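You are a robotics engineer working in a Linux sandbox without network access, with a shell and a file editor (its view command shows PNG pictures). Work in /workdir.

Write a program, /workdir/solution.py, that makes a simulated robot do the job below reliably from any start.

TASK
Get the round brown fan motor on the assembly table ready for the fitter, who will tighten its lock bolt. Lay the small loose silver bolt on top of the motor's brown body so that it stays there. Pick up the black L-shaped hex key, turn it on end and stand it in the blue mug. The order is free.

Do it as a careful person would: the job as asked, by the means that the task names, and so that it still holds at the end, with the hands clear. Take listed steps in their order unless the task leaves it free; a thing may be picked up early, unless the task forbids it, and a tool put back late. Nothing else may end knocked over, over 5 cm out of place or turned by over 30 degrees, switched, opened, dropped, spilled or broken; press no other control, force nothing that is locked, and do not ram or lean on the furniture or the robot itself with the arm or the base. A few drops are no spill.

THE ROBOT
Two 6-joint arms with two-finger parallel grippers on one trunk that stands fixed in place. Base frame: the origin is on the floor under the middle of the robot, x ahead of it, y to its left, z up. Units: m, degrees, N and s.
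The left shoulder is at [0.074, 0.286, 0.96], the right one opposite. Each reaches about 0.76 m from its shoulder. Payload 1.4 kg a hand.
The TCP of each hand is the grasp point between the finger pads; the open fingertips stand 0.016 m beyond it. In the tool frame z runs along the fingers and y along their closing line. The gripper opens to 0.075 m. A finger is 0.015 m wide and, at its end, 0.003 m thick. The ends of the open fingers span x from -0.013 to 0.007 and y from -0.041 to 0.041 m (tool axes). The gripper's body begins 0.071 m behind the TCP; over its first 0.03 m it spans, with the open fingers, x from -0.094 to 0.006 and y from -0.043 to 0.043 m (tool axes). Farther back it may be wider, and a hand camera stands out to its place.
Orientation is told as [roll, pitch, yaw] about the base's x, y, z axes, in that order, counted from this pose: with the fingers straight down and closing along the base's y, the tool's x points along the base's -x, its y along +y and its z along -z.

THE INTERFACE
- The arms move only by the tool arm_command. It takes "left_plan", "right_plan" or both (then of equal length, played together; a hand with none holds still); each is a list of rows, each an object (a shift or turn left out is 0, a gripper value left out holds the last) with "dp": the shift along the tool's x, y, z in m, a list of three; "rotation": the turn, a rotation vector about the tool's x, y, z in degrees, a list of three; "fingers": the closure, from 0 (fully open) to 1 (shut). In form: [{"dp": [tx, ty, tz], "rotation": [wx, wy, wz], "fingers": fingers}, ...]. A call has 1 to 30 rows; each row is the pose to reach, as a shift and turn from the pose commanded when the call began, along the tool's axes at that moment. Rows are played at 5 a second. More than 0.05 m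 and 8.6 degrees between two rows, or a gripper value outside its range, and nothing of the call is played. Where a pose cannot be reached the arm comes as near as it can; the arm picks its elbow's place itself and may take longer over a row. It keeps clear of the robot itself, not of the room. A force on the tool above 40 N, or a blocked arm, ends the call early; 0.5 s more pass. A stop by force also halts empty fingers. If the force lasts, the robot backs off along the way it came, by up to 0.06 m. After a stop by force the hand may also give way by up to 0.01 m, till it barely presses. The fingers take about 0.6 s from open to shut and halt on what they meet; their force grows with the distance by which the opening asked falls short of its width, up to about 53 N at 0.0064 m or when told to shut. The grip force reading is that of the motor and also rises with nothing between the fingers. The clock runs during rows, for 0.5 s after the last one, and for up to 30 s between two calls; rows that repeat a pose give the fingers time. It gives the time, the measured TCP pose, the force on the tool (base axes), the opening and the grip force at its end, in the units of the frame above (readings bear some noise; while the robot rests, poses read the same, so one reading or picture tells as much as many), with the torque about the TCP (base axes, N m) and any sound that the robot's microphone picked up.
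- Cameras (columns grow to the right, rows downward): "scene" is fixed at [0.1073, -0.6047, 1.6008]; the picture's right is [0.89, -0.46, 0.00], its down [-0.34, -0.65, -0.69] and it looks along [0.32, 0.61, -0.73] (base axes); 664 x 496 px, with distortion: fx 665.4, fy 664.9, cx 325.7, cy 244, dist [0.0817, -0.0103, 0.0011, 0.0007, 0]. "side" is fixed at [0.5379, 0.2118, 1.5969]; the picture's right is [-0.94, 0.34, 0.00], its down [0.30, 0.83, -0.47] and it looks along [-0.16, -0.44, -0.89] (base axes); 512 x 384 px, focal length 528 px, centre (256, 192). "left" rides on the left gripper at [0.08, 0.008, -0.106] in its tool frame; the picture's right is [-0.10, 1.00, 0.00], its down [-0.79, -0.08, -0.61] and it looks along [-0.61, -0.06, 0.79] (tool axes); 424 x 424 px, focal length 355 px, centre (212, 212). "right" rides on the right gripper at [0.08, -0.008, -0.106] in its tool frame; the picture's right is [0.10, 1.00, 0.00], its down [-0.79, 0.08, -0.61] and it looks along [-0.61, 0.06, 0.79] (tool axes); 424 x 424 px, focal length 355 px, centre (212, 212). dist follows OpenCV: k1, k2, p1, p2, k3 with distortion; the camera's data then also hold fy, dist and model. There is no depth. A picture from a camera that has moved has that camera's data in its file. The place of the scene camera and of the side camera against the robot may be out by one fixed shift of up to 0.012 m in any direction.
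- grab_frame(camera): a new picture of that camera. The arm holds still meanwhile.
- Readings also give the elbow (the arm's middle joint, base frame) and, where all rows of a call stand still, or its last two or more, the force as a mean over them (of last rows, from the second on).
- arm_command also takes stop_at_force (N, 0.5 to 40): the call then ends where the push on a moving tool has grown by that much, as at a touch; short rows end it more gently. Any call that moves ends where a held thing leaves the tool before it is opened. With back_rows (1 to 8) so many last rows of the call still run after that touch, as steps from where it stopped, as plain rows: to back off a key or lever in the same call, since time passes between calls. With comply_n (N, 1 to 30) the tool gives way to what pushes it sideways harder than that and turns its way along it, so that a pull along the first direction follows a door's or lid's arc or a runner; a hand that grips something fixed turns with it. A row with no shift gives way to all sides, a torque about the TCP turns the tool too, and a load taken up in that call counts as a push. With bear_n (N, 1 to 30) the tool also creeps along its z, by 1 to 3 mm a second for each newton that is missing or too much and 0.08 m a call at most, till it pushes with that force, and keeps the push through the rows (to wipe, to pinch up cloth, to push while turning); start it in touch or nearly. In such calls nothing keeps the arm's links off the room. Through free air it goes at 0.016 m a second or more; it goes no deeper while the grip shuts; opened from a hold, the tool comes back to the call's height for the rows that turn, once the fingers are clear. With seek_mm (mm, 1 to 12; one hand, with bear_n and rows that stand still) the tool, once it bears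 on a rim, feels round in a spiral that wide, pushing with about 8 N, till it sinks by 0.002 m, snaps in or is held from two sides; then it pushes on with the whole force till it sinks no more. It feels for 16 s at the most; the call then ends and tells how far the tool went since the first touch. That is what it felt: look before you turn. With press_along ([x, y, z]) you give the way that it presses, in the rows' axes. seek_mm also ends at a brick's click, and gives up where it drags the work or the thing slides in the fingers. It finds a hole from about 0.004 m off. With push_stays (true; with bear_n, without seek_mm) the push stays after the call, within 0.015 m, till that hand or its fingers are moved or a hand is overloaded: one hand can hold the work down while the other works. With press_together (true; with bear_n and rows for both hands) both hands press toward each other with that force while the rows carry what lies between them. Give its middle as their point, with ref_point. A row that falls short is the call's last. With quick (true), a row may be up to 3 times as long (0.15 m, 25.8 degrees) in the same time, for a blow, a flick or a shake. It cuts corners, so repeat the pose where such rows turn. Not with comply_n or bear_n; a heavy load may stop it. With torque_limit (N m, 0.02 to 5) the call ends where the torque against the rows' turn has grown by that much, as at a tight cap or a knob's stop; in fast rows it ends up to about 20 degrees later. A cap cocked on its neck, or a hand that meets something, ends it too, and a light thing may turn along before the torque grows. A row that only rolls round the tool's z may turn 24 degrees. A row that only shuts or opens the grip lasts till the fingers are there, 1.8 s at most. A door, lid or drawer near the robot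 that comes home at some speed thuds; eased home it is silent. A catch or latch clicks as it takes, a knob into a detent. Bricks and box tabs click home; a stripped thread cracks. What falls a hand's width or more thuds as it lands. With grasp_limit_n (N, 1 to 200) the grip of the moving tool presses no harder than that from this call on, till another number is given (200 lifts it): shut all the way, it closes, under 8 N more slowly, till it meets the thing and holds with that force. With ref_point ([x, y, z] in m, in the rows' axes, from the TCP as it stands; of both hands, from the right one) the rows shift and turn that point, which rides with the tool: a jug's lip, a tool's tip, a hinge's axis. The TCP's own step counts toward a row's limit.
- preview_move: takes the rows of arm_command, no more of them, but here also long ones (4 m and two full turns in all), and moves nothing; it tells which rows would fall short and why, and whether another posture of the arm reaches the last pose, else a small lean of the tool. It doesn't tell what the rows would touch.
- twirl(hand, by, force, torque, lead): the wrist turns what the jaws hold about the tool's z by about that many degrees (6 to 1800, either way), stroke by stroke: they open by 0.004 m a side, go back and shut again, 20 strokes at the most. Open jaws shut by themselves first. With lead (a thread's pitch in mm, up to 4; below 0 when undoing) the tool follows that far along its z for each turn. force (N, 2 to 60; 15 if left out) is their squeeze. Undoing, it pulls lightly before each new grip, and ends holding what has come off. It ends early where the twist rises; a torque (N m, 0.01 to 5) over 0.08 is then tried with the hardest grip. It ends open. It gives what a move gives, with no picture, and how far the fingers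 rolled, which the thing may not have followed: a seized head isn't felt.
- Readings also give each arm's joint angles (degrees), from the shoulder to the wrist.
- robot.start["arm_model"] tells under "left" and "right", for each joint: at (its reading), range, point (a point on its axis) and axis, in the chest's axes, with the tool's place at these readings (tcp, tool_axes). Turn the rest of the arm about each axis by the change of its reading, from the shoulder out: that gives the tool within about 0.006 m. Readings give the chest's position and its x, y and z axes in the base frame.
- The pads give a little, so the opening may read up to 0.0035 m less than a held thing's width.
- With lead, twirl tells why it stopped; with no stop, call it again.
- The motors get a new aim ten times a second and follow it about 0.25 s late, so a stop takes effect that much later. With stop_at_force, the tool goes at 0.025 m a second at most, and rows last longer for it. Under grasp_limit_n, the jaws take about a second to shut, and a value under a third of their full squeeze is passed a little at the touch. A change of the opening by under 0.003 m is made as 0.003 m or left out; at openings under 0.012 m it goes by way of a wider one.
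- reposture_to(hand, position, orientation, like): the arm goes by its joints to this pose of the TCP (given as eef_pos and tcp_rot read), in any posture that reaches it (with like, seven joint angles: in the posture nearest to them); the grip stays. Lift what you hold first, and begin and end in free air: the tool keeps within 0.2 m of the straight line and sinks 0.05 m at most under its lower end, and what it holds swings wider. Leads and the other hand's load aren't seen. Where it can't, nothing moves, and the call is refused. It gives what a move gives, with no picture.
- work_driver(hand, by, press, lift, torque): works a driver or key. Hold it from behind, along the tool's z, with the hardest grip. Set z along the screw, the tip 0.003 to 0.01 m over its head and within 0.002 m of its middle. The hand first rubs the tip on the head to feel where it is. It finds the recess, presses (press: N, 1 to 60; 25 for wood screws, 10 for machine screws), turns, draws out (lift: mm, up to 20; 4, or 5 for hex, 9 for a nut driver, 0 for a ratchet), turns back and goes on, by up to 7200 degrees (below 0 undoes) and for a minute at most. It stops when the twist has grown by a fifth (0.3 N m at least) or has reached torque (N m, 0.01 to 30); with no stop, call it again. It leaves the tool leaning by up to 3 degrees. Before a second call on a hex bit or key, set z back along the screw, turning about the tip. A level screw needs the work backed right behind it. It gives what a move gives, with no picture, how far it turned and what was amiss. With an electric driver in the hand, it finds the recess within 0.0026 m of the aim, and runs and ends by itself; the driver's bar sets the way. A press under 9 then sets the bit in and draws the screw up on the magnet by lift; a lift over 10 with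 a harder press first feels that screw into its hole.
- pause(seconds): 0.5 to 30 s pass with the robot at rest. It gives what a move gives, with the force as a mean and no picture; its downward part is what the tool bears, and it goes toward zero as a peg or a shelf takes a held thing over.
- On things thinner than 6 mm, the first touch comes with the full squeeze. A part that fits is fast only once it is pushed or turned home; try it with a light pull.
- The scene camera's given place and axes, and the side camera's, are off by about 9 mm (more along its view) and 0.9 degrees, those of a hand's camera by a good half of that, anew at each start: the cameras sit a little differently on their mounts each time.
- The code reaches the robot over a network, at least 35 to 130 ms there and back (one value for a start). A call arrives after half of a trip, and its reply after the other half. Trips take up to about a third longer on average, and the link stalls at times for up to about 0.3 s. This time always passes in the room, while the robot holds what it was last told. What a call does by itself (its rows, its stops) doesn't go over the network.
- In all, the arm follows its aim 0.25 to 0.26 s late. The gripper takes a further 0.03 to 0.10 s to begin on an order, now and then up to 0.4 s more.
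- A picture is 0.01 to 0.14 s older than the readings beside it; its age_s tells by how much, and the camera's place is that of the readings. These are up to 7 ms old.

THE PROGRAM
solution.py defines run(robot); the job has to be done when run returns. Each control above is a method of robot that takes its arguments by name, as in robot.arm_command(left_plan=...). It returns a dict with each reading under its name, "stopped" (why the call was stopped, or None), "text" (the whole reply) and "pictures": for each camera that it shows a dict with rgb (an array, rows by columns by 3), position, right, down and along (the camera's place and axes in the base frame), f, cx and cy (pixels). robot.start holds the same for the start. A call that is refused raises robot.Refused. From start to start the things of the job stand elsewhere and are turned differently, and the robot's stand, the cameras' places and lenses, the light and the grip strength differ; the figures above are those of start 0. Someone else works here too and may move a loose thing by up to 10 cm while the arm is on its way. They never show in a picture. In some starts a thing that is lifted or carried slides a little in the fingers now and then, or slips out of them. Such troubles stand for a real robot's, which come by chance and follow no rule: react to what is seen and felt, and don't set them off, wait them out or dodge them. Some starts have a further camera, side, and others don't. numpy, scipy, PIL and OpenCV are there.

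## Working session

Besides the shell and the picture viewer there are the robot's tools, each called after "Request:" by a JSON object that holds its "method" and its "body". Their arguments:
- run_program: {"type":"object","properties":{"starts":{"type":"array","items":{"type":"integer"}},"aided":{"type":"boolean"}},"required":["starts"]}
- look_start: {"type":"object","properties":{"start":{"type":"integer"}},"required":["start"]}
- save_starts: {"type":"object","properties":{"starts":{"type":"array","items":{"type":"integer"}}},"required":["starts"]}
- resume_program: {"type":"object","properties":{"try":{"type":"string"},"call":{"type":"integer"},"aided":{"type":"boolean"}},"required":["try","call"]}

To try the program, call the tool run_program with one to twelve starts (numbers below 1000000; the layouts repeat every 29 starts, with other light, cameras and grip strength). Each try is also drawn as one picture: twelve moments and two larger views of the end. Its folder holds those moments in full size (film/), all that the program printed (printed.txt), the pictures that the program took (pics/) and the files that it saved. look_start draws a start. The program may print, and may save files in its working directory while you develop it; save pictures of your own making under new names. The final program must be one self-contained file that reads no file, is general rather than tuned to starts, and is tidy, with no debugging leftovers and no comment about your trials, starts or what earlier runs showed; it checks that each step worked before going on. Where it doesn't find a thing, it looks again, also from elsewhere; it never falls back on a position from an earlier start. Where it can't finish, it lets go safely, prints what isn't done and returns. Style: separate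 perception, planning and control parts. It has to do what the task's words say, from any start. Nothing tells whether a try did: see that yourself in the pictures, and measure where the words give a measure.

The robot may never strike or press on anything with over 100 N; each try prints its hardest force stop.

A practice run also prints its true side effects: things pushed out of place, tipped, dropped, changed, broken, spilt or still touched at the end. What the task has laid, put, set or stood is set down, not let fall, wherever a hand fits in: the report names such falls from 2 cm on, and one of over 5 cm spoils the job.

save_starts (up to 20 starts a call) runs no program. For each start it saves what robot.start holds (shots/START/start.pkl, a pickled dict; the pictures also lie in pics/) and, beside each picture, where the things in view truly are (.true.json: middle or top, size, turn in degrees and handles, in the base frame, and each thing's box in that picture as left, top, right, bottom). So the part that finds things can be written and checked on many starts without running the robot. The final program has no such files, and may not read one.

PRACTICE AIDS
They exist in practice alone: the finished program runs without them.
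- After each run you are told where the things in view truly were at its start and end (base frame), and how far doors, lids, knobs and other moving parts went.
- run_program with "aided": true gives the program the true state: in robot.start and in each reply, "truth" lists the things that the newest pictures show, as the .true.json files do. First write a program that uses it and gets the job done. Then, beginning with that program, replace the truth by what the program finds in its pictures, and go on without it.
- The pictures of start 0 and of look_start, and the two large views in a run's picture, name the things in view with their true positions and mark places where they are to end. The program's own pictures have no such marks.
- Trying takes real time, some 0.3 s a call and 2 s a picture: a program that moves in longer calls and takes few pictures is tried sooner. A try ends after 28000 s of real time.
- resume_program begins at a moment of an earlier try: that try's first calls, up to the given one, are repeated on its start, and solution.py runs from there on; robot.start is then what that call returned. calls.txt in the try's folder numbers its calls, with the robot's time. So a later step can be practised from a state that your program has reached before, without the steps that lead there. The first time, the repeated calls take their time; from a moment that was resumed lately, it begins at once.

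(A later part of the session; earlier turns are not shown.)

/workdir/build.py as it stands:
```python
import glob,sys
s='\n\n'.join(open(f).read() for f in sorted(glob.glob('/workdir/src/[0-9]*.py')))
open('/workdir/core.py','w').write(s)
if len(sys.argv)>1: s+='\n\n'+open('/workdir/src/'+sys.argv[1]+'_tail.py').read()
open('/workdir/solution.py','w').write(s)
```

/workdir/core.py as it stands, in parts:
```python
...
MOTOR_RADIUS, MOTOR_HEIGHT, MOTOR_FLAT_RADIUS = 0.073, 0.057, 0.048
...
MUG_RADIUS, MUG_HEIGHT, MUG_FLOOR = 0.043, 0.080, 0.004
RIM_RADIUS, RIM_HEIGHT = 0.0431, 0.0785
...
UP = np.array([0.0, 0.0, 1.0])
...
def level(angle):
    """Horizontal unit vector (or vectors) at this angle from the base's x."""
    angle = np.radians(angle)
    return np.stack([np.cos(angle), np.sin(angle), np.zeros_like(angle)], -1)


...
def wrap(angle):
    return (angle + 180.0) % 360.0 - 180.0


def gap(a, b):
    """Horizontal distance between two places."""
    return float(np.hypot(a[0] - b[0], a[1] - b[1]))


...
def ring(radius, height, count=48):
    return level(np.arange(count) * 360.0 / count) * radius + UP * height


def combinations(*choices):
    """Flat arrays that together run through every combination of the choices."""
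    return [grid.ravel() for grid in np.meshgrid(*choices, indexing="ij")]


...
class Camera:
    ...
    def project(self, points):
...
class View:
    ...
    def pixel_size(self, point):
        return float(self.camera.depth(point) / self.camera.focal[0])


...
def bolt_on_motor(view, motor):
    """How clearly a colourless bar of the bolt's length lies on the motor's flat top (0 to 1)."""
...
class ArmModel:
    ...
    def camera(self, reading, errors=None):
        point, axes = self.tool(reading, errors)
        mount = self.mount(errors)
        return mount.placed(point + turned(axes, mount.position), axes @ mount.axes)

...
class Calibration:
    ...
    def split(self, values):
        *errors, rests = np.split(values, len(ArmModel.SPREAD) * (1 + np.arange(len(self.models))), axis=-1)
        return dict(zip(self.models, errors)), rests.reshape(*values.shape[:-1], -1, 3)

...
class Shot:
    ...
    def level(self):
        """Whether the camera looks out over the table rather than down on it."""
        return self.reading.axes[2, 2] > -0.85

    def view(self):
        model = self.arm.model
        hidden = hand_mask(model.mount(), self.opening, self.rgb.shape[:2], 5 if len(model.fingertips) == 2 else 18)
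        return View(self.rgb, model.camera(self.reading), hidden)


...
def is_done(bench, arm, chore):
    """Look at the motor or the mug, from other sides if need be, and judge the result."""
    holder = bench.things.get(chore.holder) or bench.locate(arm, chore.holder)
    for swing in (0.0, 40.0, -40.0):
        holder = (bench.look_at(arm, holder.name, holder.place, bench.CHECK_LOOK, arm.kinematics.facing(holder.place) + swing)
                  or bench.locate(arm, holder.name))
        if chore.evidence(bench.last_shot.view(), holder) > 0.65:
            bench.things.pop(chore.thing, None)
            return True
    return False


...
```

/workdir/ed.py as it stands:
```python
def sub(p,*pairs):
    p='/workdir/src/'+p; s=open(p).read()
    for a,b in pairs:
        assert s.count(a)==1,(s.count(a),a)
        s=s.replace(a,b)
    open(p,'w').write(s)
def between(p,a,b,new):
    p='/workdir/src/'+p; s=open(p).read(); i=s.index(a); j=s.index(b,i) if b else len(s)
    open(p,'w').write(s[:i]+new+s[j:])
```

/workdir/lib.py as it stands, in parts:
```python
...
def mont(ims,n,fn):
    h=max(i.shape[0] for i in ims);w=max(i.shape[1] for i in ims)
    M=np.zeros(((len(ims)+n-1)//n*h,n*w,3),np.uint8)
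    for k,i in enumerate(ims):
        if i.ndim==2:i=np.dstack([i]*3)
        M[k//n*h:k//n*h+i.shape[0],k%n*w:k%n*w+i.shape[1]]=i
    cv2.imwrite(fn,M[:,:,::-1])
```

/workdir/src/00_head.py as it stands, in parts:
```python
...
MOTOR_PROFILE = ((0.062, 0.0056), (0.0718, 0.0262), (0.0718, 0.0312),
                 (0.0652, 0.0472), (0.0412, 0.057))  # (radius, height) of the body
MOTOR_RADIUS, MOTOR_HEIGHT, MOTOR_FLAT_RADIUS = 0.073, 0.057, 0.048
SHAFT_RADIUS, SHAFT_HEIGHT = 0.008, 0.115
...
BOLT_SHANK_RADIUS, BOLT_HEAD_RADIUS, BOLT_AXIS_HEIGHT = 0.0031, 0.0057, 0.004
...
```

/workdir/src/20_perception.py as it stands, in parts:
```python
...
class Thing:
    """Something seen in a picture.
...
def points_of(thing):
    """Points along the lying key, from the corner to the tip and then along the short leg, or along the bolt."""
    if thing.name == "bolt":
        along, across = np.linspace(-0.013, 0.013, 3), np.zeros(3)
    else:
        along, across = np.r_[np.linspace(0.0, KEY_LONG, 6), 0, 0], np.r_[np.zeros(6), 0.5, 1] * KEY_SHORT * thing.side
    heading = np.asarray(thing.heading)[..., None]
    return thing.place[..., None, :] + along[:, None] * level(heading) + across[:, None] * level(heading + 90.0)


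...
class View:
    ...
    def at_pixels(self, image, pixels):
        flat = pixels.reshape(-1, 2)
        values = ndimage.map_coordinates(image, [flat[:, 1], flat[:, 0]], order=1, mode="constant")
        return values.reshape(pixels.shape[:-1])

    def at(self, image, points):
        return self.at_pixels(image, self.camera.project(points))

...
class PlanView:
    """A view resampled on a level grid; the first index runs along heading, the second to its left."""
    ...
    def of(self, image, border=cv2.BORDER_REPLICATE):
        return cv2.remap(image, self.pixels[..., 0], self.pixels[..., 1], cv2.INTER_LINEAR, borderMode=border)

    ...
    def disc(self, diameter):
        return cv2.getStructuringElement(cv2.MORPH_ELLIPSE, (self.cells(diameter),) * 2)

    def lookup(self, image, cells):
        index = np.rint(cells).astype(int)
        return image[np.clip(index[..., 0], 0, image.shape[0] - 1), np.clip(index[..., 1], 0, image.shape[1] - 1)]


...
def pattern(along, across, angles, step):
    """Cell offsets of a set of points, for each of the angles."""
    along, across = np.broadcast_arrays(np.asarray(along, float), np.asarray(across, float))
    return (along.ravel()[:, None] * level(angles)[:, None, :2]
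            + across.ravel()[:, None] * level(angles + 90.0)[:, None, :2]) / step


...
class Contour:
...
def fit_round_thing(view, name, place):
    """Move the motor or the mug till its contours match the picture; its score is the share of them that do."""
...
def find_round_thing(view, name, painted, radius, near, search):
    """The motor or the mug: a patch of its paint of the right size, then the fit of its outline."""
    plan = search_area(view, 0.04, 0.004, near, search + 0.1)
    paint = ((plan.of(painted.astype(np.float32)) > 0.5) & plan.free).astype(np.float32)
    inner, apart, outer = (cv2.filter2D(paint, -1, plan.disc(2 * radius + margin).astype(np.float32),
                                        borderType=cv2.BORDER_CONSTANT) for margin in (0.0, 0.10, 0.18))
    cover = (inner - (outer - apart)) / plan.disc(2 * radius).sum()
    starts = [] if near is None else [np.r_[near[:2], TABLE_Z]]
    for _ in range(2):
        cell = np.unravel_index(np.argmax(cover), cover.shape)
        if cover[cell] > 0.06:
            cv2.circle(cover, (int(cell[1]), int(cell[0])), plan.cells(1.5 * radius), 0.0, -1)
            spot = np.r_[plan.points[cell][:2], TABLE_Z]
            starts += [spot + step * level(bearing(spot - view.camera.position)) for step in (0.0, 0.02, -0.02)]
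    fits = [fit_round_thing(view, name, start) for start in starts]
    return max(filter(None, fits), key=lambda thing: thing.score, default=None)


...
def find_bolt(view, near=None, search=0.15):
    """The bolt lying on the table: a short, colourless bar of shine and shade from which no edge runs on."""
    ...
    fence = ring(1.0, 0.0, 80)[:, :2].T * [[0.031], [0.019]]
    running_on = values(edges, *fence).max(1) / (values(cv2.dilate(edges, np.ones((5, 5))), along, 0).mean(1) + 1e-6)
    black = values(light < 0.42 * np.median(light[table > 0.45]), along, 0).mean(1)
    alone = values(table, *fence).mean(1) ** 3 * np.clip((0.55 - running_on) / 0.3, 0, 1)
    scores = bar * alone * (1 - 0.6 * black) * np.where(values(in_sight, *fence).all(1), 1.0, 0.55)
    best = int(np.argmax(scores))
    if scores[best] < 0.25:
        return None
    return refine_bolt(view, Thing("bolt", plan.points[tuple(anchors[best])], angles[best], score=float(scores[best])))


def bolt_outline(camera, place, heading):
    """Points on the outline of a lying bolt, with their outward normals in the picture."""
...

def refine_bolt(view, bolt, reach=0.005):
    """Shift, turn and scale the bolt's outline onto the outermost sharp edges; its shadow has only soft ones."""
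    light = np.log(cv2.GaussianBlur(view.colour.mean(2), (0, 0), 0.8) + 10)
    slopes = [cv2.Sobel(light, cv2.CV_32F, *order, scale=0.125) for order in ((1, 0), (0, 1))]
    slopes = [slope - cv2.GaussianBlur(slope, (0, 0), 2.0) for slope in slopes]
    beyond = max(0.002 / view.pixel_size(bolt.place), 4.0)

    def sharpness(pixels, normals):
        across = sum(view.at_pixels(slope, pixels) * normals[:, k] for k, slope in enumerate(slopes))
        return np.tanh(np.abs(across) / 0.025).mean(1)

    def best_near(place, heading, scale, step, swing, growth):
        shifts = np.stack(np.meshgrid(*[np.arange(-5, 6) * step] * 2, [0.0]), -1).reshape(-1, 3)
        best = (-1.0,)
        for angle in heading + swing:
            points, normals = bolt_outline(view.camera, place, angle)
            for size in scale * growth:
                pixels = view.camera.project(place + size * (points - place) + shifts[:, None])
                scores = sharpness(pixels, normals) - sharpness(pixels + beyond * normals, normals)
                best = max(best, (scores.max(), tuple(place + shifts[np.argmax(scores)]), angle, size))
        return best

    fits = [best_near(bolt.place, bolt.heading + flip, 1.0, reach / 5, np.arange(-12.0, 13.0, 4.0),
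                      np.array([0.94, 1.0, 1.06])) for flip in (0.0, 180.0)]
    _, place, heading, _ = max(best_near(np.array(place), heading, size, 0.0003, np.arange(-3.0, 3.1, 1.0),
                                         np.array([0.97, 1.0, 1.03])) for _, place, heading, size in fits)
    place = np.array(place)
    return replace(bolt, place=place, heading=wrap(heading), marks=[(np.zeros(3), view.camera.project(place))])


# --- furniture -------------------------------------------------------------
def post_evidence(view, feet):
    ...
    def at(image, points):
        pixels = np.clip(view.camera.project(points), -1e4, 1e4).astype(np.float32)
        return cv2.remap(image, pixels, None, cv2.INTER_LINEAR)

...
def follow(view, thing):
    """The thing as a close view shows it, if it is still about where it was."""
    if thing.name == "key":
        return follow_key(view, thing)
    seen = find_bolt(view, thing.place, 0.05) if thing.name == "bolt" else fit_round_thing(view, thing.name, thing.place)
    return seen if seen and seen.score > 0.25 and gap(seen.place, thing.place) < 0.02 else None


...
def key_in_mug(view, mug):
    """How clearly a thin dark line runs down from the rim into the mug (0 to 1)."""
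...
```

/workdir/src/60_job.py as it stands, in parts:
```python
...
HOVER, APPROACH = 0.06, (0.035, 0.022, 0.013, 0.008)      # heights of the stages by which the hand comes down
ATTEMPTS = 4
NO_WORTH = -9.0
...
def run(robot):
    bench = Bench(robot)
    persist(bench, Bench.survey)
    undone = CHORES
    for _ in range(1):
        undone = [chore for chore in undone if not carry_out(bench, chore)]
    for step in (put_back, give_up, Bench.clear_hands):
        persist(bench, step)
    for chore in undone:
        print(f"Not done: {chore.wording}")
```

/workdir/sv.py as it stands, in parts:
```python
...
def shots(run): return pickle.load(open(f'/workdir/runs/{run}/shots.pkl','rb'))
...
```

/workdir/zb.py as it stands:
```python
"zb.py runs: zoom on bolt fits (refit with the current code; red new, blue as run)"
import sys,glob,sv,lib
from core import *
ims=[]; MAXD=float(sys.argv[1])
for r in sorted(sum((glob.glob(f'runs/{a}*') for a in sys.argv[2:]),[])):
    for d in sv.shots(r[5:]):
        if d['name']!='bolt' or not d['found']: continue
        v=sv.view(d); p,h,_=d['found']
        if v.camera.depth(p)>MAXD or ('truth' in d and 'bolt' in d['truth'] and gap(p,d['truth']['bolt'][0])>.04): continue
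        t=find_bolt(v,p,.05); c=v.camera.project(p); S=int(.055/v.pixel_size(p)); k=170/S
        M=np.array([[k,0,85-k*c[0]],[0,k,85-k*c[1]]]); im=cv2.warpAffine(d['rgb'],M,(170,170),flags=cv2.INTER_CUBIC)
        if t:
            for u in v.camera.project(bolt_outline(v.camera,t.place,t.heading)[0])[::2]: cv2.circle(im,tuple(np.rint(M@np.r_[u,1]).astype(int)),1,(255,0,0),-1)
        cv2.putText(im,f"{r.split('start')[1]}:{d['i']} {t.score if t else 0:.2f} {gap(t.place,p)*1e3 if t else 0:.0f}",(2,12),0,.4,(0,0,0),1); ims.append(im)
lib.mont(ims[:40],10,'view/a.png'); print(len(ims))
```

View /workdir/view/a.png

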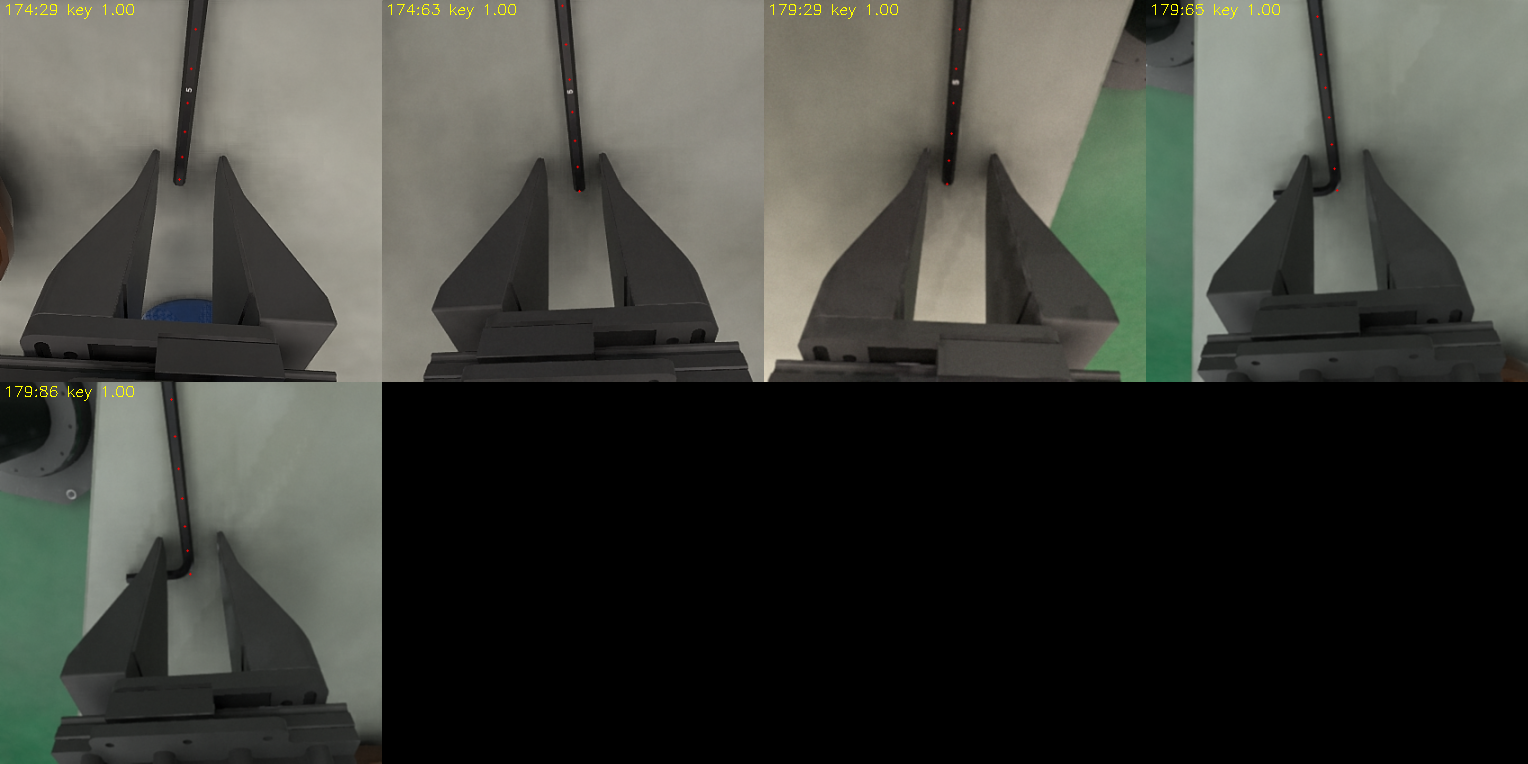

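```bash
cd /workdir; python3 sv.py 5 0.75 '^key_in_mug' 016_start174 016_start179 016_start165
```

```text
(no output)
```

View /workdir/view/a.png

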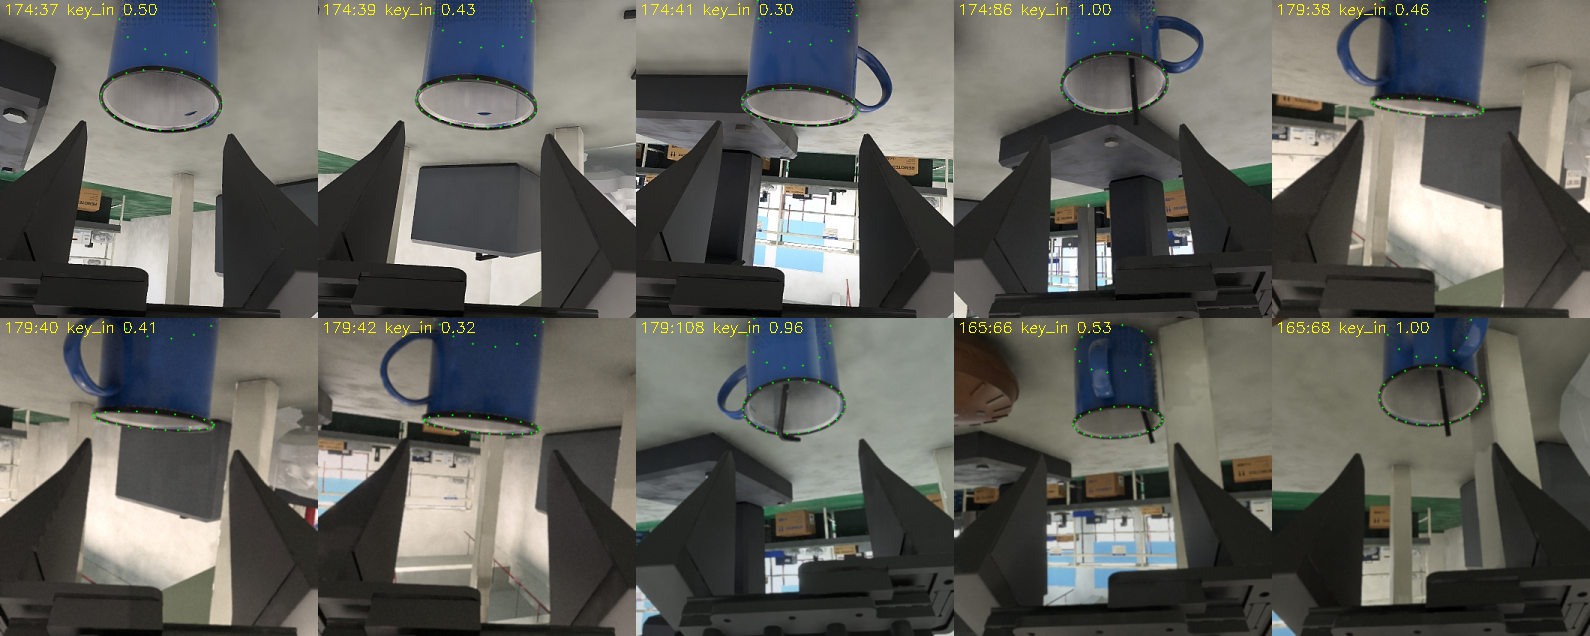

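```bash
cd /workdir; cat > e.py <<'EOF'
from ed import *
between('20_perception.py','def key_in_mug(',None,'''def key_in_mug(view, mug):
    """How clearly a thin dark line runs down from the rim into the mug's pale inside (0 to 1)."""
    tops, feet = ring(RIM_RADIUS - 0.005, RIM_HEIGHT - 0.002, 120), np.r_[np.zeros((1, 3)), ring(0.02, 0.0, 8)]
    shares = np.linspace(0.0, 0.5, 20)[:, None, None, None]
    lines = mug.place + tops[:, None] + shares * (feet + UP * MUG_FLOOR - tops[:, None])
    sight = view.camera.position - lines
    at_mouth = lines + sight * (mug.place[2] + MUG_HEIGHT - lines[..., 2:]) / sight[..., 2:]
    shown = view.at(view.free, lines) * (np.linalg.norm((at_mouth - mug.place)[..., :2], axis=-1) < RIM_RADIUS - 0.007)
    across = np.cross(lines[-1] - lines[0], sight[0])
    across /= np.linalg.norm(across, axis=-1, keepdims=True)
    light = np.log(cv2.GaussianBlur(view.colour[..., 0], (0, 0), 0.8) + 10)
    flanks = np.minimum(view.at(light, lines - 0.005 * across), view.at(light, lines + 0.005 * across))
    dark = np.clip((flanks - view.at(light, lines) - 0.15) / 0.4, 0, 1)
    return float(((dark * shown).sum(0) / np.maximum(shown.sum(0), 8)).max())
''')
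EOF
python3 e.py; python3 build.py dev; cat > ev.py <<'EOF'
import sys,glob,sv,os
from core import *
out={}
for r in sorted(sum((glob.glob(f'runs/{a}*') for a in sys.argv[1:]),[])):
    if not os.path.exists(r+'/shots.pkl'): continue
    for d in sv.shots(r[5:]):
        if d['name'] not in('key_in_mug','mug','bolt_on_motor','motor') or not d['found'] or d.get('confirm') or d['opening']<.07: continue
        v=sv.view(d); mug='mug' in d['name']; t=Thing('x',d['found'][0]); T=d.get('truth',{}); o='key' if mug else 'bolt'; h='mug' if mug else 'motor'
        if o not in T: continue
        tr=T[o][0][2]>.80 and gap(T[o][0],t.place)<.09
        e=(key_in_mug if mug else bolt_on_motor)(v,t)
        out.setdefault((h,bool(tr)),[]).append((round(e,2),r.split('start')[1]+':'+str(d['i'])))
for k,v in out.items(): v.sort(reverse=not k[1]); print(k,len(v),v[:8])
EOF
python3 ev.py 009 010 015 016
```

```text
('mug', False) 57 [(0.98, '175:54'), (0.21, '5:15'), (0.16, '166:18'), (0.09, '167:18'), (0.08, '177:17'), (0.08, '174:39'), (0.07, '177:49'), (0.07, '174:43')]
('mug', True) 22 [(0.75, '171:47'), (0.8, '1:50'), (0.88, '179:108'), (0.88, '4:44'), (0.91, '159:116'), (0.92, '13:93'), (0.92, '2:86'), (0.95, '166:78')]
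('motor', False) 31 [(1.0, '3:26'), (1.0, '26:41'), (1.0, '171:53'), (1.0, '170:130'), (1.0, '158:84'), (0.92, '165:72'), (0.9, '0:88'), (0.89, '174:111')]
('motor', True) 25 [(0.98, '158:141'), (1.0, '0:115'), (1.0, '13:135'), (1.0, '148:103'), (1.0, '14:62'), (1.0, '159:146'), (1.0, '165:170'), (1.0, '165:94')]
```

```bash
cd /workdir; ls -d runs/0{09,10,15}* | tr '\n' ' '; cat > ev2.py <<'EOF'
import sys,glob,sv,os,lib
from core import *
ims=[]
for r in sorted(sum((glob.glob(f'runs/{a}*') for a in sys.argv[2:]),[])):
    if not os.path.exists(r+'/shots.pkl'): continue
    for d in sv.shots(r[5:]):
        if d['name'] not in('bolt_on_motor','motor') or not d['found'] or d.get('confirm') or d['opening']<.07: continue
        v=sv.view(d); t=Thing('x',d['found'][0]); T=d.get('truth',{})
        if 'bolt' not in T: continue
        tr=T['bolt'][0][2]>.80; e=bolt_on_motor(v,t)
        if tr!=(sys.argv[1]=='T'): continue
        c=v.camera.project(t.place+UP*.057); S=.17/v.pixel_size(t.place+UP*.057); k=250/S
        M=np.array([[k,0,125-k*c[0]],[0,k,125-k*c[1]]]); im=cv2.warpAffine(d['rgb'],M,(250,250),flags=cv2.INTER_CUBIC)
        for u in v.camera.project(t.place+np.r_[ring(MOTOR_FLAT_RADIUS,.061,24),ring(.008,.115,6)]): cv2.circle(im,tuple(np.rint(M@np.r_[u,1]).astype(int)),1,(0,255,0),-1)
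        cv2.putText(im,f"{r.split('start')[1]}:{d['i']} {e:.2f}",(2,14),0,.5,(255,255,0),1); ims.append((e if tr else -e,im))
ims.sort(key=lambda x:x[0]); print(len(ims),[round(abs(e),2) for e,_ in ims]); lib.mont([i for _,i in ims[:12]],6,'view/a.png')
EOF
python3 ev2.py F 009 010 015 016
```

```text
runs/009_start1 runs/009_start2 runs/009_start4 runs/009_start5 runs/010_start0 runs/010_start13 runs/010_start14 runs/010_start25 runs/010_start26 runs/010_start3 runs/015_start148 runs/015_start158 runs/015_start159 runs/015_start165 runs/015_start166 runs/015_start167 runs/015_start170 runs/015_start171 31 [1.0, 1.0, 1.0, 1.0, 1.0, 0.92, 0.9, 0.89, 0.88, 0.88, 0.88, 0.87, 0.86, 0.85, 0.84, 0.84, 0.83, 0.81, 0.8, 0.79, 0.79, 0.78, 0.75, 0.73, 0.72, 0.7, 0.69, 0.68, 0.67, 0.67, 0.57]
```

View /workdir/view/a.png

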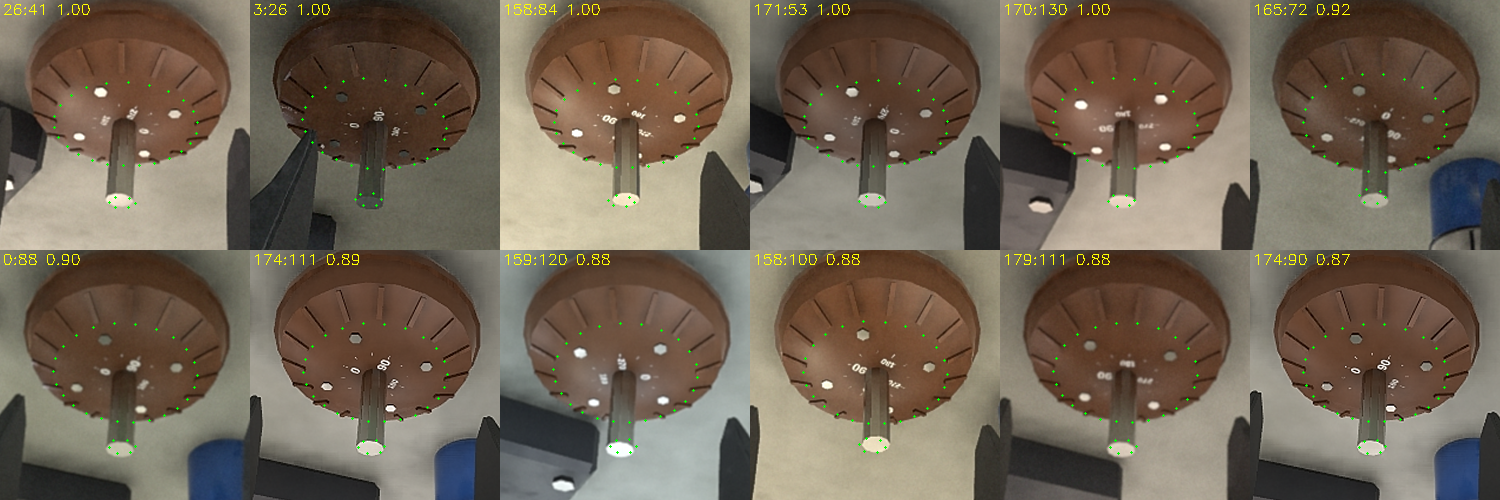

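```bash
cd /workdir; python3 ev2.py T 015 016
```

```text
16 [0.98, 1.0, 1.0, 1.0, 1.0, 1.0, 1.0, 1.0, 1.0, 1.0, 1.0, 1.0, 1.0, 1.0, 1.0, 1.0]
```

View /workdir/view/a.png

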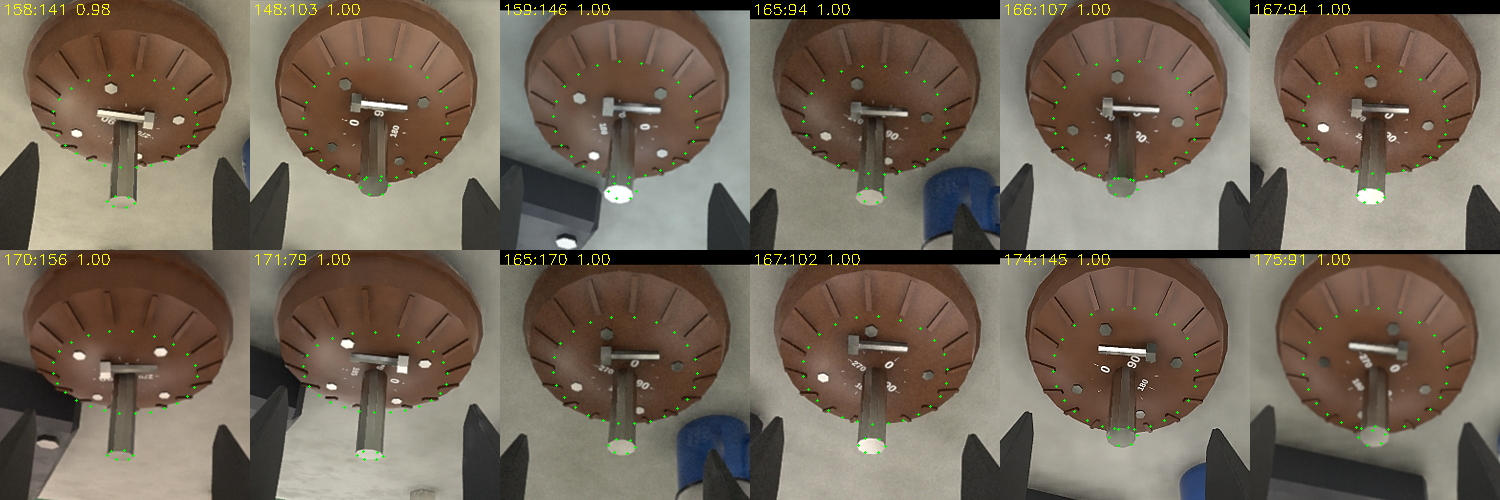

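```bash
cd /workdir; cat > e.py <<'EOF'
from ed import *
between('20_perception.py','def bolt_on_motor(','def key_in_mug(','''def silhouette(view, points):
    """Pixels that a convex body with these corners covers."""
    mask = np.zeros(view.free.shape, np.float32)
    return cv2.fillConvexPoly(mask, cv2.convexHull(np.rint(view.camera.project(points)).astype(np.int32)), 1.0)


def bolt_on_motor(view, motor):
    """How clearly a thin colourless bar of the bolt's length lies on the paint of the motor's top (0 to 1)."""
    plan = PlanView(view, motor.place + UP * (MOTOR_HEIGHT + BOLT_AXIS_HEIGHT), [(-0.07, 0.07)] * 2, 0.001)
    redness = plan.of(view.redness)
    paint = np.maximum(cv2.morphologyEx(redness, cv2.MORPH_CLOSE, plan.disc(0.021)), 0.04)
    body = silhouette(view, motor.place + np.concatenate([ring(radius - 0.006, height - 0.003) for radius, height in MOTOR_PROFILE]))
    shaft = silhouette(view, motor.place + np.r_[ring(SHAFT_RADIUS + 0.003, MOTOR_HEIGHT), ring(SHAFT_RADIUS + 0.003, SHAFT_HEIGHT)])
    bare = np.clip((0.6 - redness / paint) / 0.3, 0, 1) * plan.of(body * (1 - shaft)) * plan.free
    anchors = np.argwhere((bare > 0.2) & (np.hypot(plan.first[:, None], plan.second) < MOTOR_FLAT_RADIUS))
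    if len(anchors) == 0:
        return 0.0
    bar = pattern(np.linspace(-0.016, 0.016, 17)[:, None], [-0.001, 0.001], np.arange(0.0, 180.0, 6.0), plan.step)
    return float(plan.lookup(bare, anchors[:, None, None] + bar).mean(2).max())


''')
EOF
python3 e.py; python3 build.py dev; python3 ev2.py T 009 010 015 016;  python3 ev2.py F 009 010 015 016
```

```text
25 [0.68, 0.76, 0.99, 1.0, 1.0, 1.0, 1.0, 1.0, 1.0, 1.0, 1.0, 1.0, 1.0, 1.0, 1.0, 1.0, 1.0, 1.0, 1.0, 1.0, 1.0, 1.0, 1.0, 1.0, 1.0]
31 [0.38, 0.38, 0.37, 0.34, 0.33, 0.33, 0.33, 0.33, 0.32, 0.31, 0.3, 0.3, 0.3, 0.3, 0.3, 0.3, 0.3, 0.3, 0.29, 0.29, 0.29, 0.29, 0.29, 0.29, 0.28, 0.28, 0.28, 0.28, 0.28, 0.28, 0.26]
```

View /workdir/view/a.png

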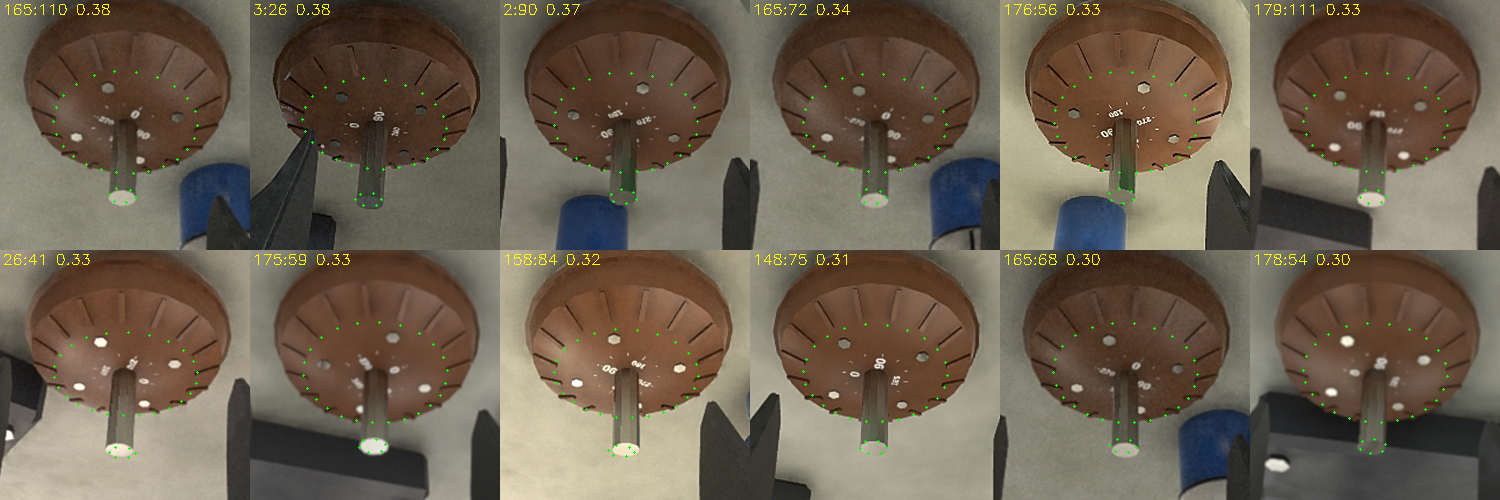

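```bash
cd /workdir; cat > e.py <<'EOF'
from ed import *
sub('60_job.py',("holder) > 0.65:","holder) > 0.55:"))
between('20_perception.py','def refine_bolt(','# --- furniture','''def refine_bolt(view, bolt):
    """Shift, turn and scale the bolt's outline onto the outermost sharp edges; its shadow has only soft ones.

    Gives the bolt and how well the outline fits (0 to 1).
    """
    light = np.log(cv2.GaussianBlur(view.colour.mean(2), (0, 0), 0.8) + 10)
    slopes = [cv2.Sobel(light, cv2.CV_32F, *order, scale=0.125) for order in ((1, 0), (0, 1))]
    slopes = [(slope - cv2.GaussianBlur(slope, (0, 0), 2.0)) * view.free for slope in slopes]
    beyond = max(0.002 / view.pixel_size(bolt.place), 4.0)

    def sharpness(pixels, normals):
        across = sum(view.at_pixels(slope, pixels) * normals[:, k] for k, slope in enumerate(slopes))
        return np.tanh(np.abs(across) / 0.025)

    def best_near(place, heading, scale, steps, swing, growth):
        shifts = np.column_stack(combinations(steps, steps, [0.0]))
        best = (-1.0,)
        for angle in heading + swing:
            points, normals = bolt_outline(view.camera, place, angle)
            axis = np.diff(view.camera.project(place + [np.zeros(3), 0.01 * level(angle)]), axis=0)[0]
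            weights = 1 + 2 * (normals @ axis) ** 2 / (axis @ axis)      # its ends are few points
            for size in scale * growth:
                pixels = view.camera.project(place + size * (points - place) + shifts[:, None])
                fits = (sharpness(pixels, normals) - sharpness(pixels + beyond * normals, normals)) @ weights / weights.sum()
                best = max(best, (fits.max(), tuple(place + shifts[np.argmax(fits)]), angle, size))
        return best

    rough = [best_near(bolt.place, bolt.heading + flip, 1.0, np.linspace(-0.005, 0.005, 15), np.linspace(-12.0, 12.0, 9),
                       np.array([0.95, 1.0, 1.05])) for flip in (0.0, 180.0)]
    fit, place, heading, _ = max(best_near(np.array(place), heading, size, np.linspace(-0.0009, 0.0009, 7),
                                           np.linspace(-2.0, 2.0, 5), np.array([0.975, 1.0, 1.025]))
                                 for _, place, heading, size in rough)
    place = np.array(place)
    return replace(bolt, place=place, heading=wrap(heading), marks=[(np.zeros(3), view.camera.project(place))]), fit


''')
sub('20_perception.py',("score=float(scores[best])))\n","score=float(scores[best])))[0]\n"))
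EOF
python3 e.py; python3 build.py dev; cat > zc.py <<'EOF'
"zc.py runs: bolt confirm pictures, refit from the predicted place"
import sys,glob,sv,lib,time
from core import *
ims=[]; F=[]; G=[]
for r in sorted(sum((glob.glob(f'runs/{a}*') for a in sys.argv[1:]),[])):
    for d in sv.shots(r[5:]):
        if d['name']!='bolt' or not d.get('confirm'): continue
        v=sv.view(d); p,h,_=d['near']; t0=time.time()
        t,fit=refine_bolt(v,Thing('bolt',p,h)); dt=time.time()-t0; F.append(round(fit,2)); G.append(round(refine_bolt(v,Thing('bolt',p+.025*level(h+90),h))[1],2))
        c=v.camera.project(p); S=int(.055/v.pixel_size(p)); k=170/S
        M=np.array([[k,0,85-k*c[0]],[0,k,85-k*c[1]]]); im=cv2.warpAffine(d['rgb'],M,(170,170),flags=cv2.INTER_CUBIC)
        for u in v.camera.project(bolt_outline(v.camera,t.place,t.heading)[0])[::2]: cv2.circle(im,tuple(np.rint(M@np.r_[u,1]).astype(int)),1,(255,0,0),-1)
        cv2.putText(im,f"{r.split('start')[1]}:{d['i']} {fit:.2f} {gap(t.place,p)*1e3:.0f} {wrap(2*(t.heading-h))/2:.0f}",(2,12),0,.4,(0,0,0),1); ims.append((fit,im))
ims.sort(key=lambda x:x[0]); lib.mont([i for _,i in ims[:30]],10,'view/a.png'); print(dt,sorted(F),sorted(G)[::-1])
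EOF
python3 zc.py 015 016
```

```text
0.12777233123779297 [np.float64(0.3), np.float64(0.4), np.float64(0.4), np.float64(0.44), np.float64(0.5), np.float64(0.5), np.float64(0.52), np.float64(0.52), np.float64(0.53), np.float64(0.54), np.float64(0.55), np.float64(0.55), np.float64(0.56), np.float64(0.56), np.float64(0.56), np.float64(0.58), np.float64(0.58), np.float64(0.58), np.float64(0.59), np.float64(0.59), np.float64(0.59), np.float64(0.6), np.float64(0.6), np.float64(0.6), np.float64(0.61), np.float64(0.62), np.float64(0.62), np.float64(0.62), np.float64(0.62), np.float64(0.63), np.float64(0.63), np.float64(0.64), np.float64(0.64), np.float64(0.64), np.float64(0.67), np.float64(0.68)] [np.float64(0.21), np.float64(0.11), np.float64(0.11), np.float64(0.1), np.float64(0.09), np.float64(0.08), np.float64(0.08), np.float64(0.08), np.float64(0.08), np.float64(0.08), np.float64(0.07), np.float64(0.07), np.float64(0.07), np.float64(0.07), np.float64(0.07), np.float64(0.06), np.float64(0.06), np.float64(0.06), np.float64(0.06), np.float64(0.06), np.float64(0.06), np.float64(0.05), np.float64(0.05), np.float64(0.05), np.float64(0.05), np.float64(0.05), np.float64(0.04), np.float64(0.04), np.float64(0.04), np.float64(0.04), np.float64(0.03), np.float64(0.03), np.float64(0.03), np.float64(0.03), np.float64(0.02), np.float64(0.02)]
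```

View /workdir/view/a.png

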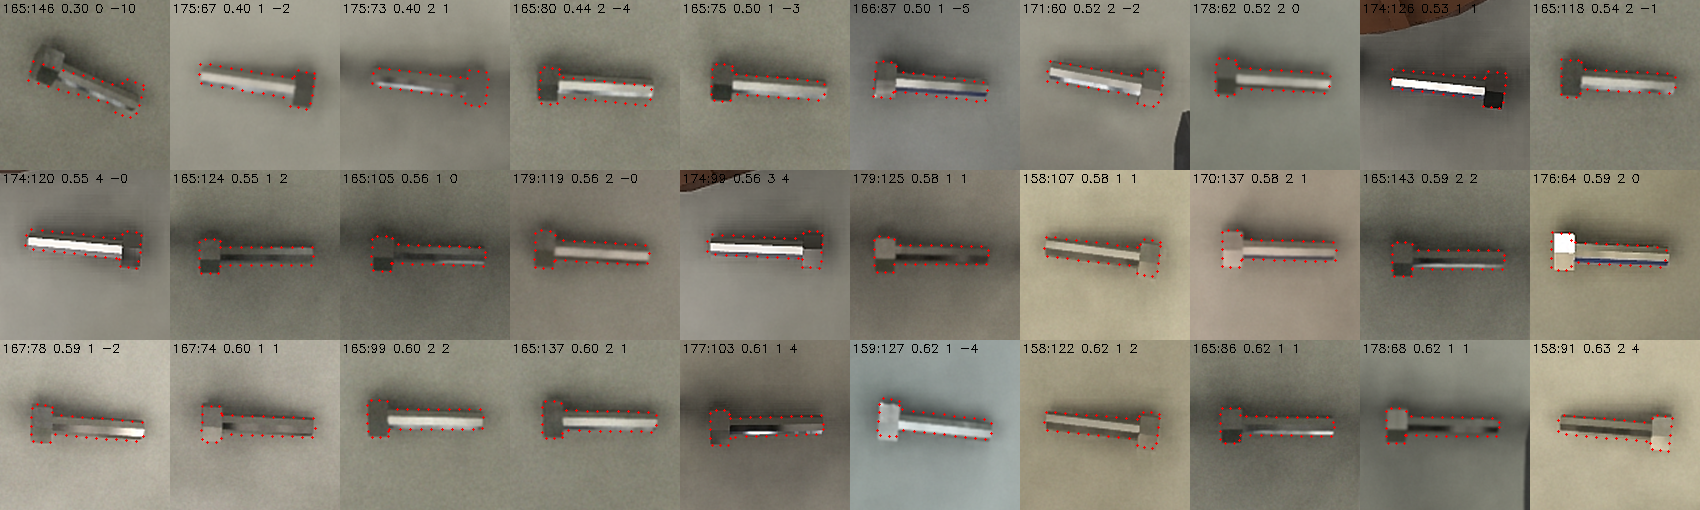

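```bash
cd /workdir; cat > e.py <<'EOF'
from ed import *
sub('20_perception.py',("np.linspace(-12.0, 12.0, 9)","np.linspace(-24.0, 24.0, 15)"),
("""    seen = find_bolt(view, thing.place, 0.05) if thing.name == "bolt" else fit_round_thing(view, thing.name, thing.place)
""","""    if thing.name == "bolt":
        seen, fit = refine_bolt(view, thing)
        return seen if fit > 0.25 else None
    seen = fit_round_thing(view, thing.name, thing.place)
"""))
sub('60_job.py',("ATTEMPTS = 4","ATTEMPTS = 7"),("for _ in range(1):","for _ in range(2):"))
EOF
python3 e.py; python3 build.py dev; python3 zb.py .19 015 016
```

```text
54
```

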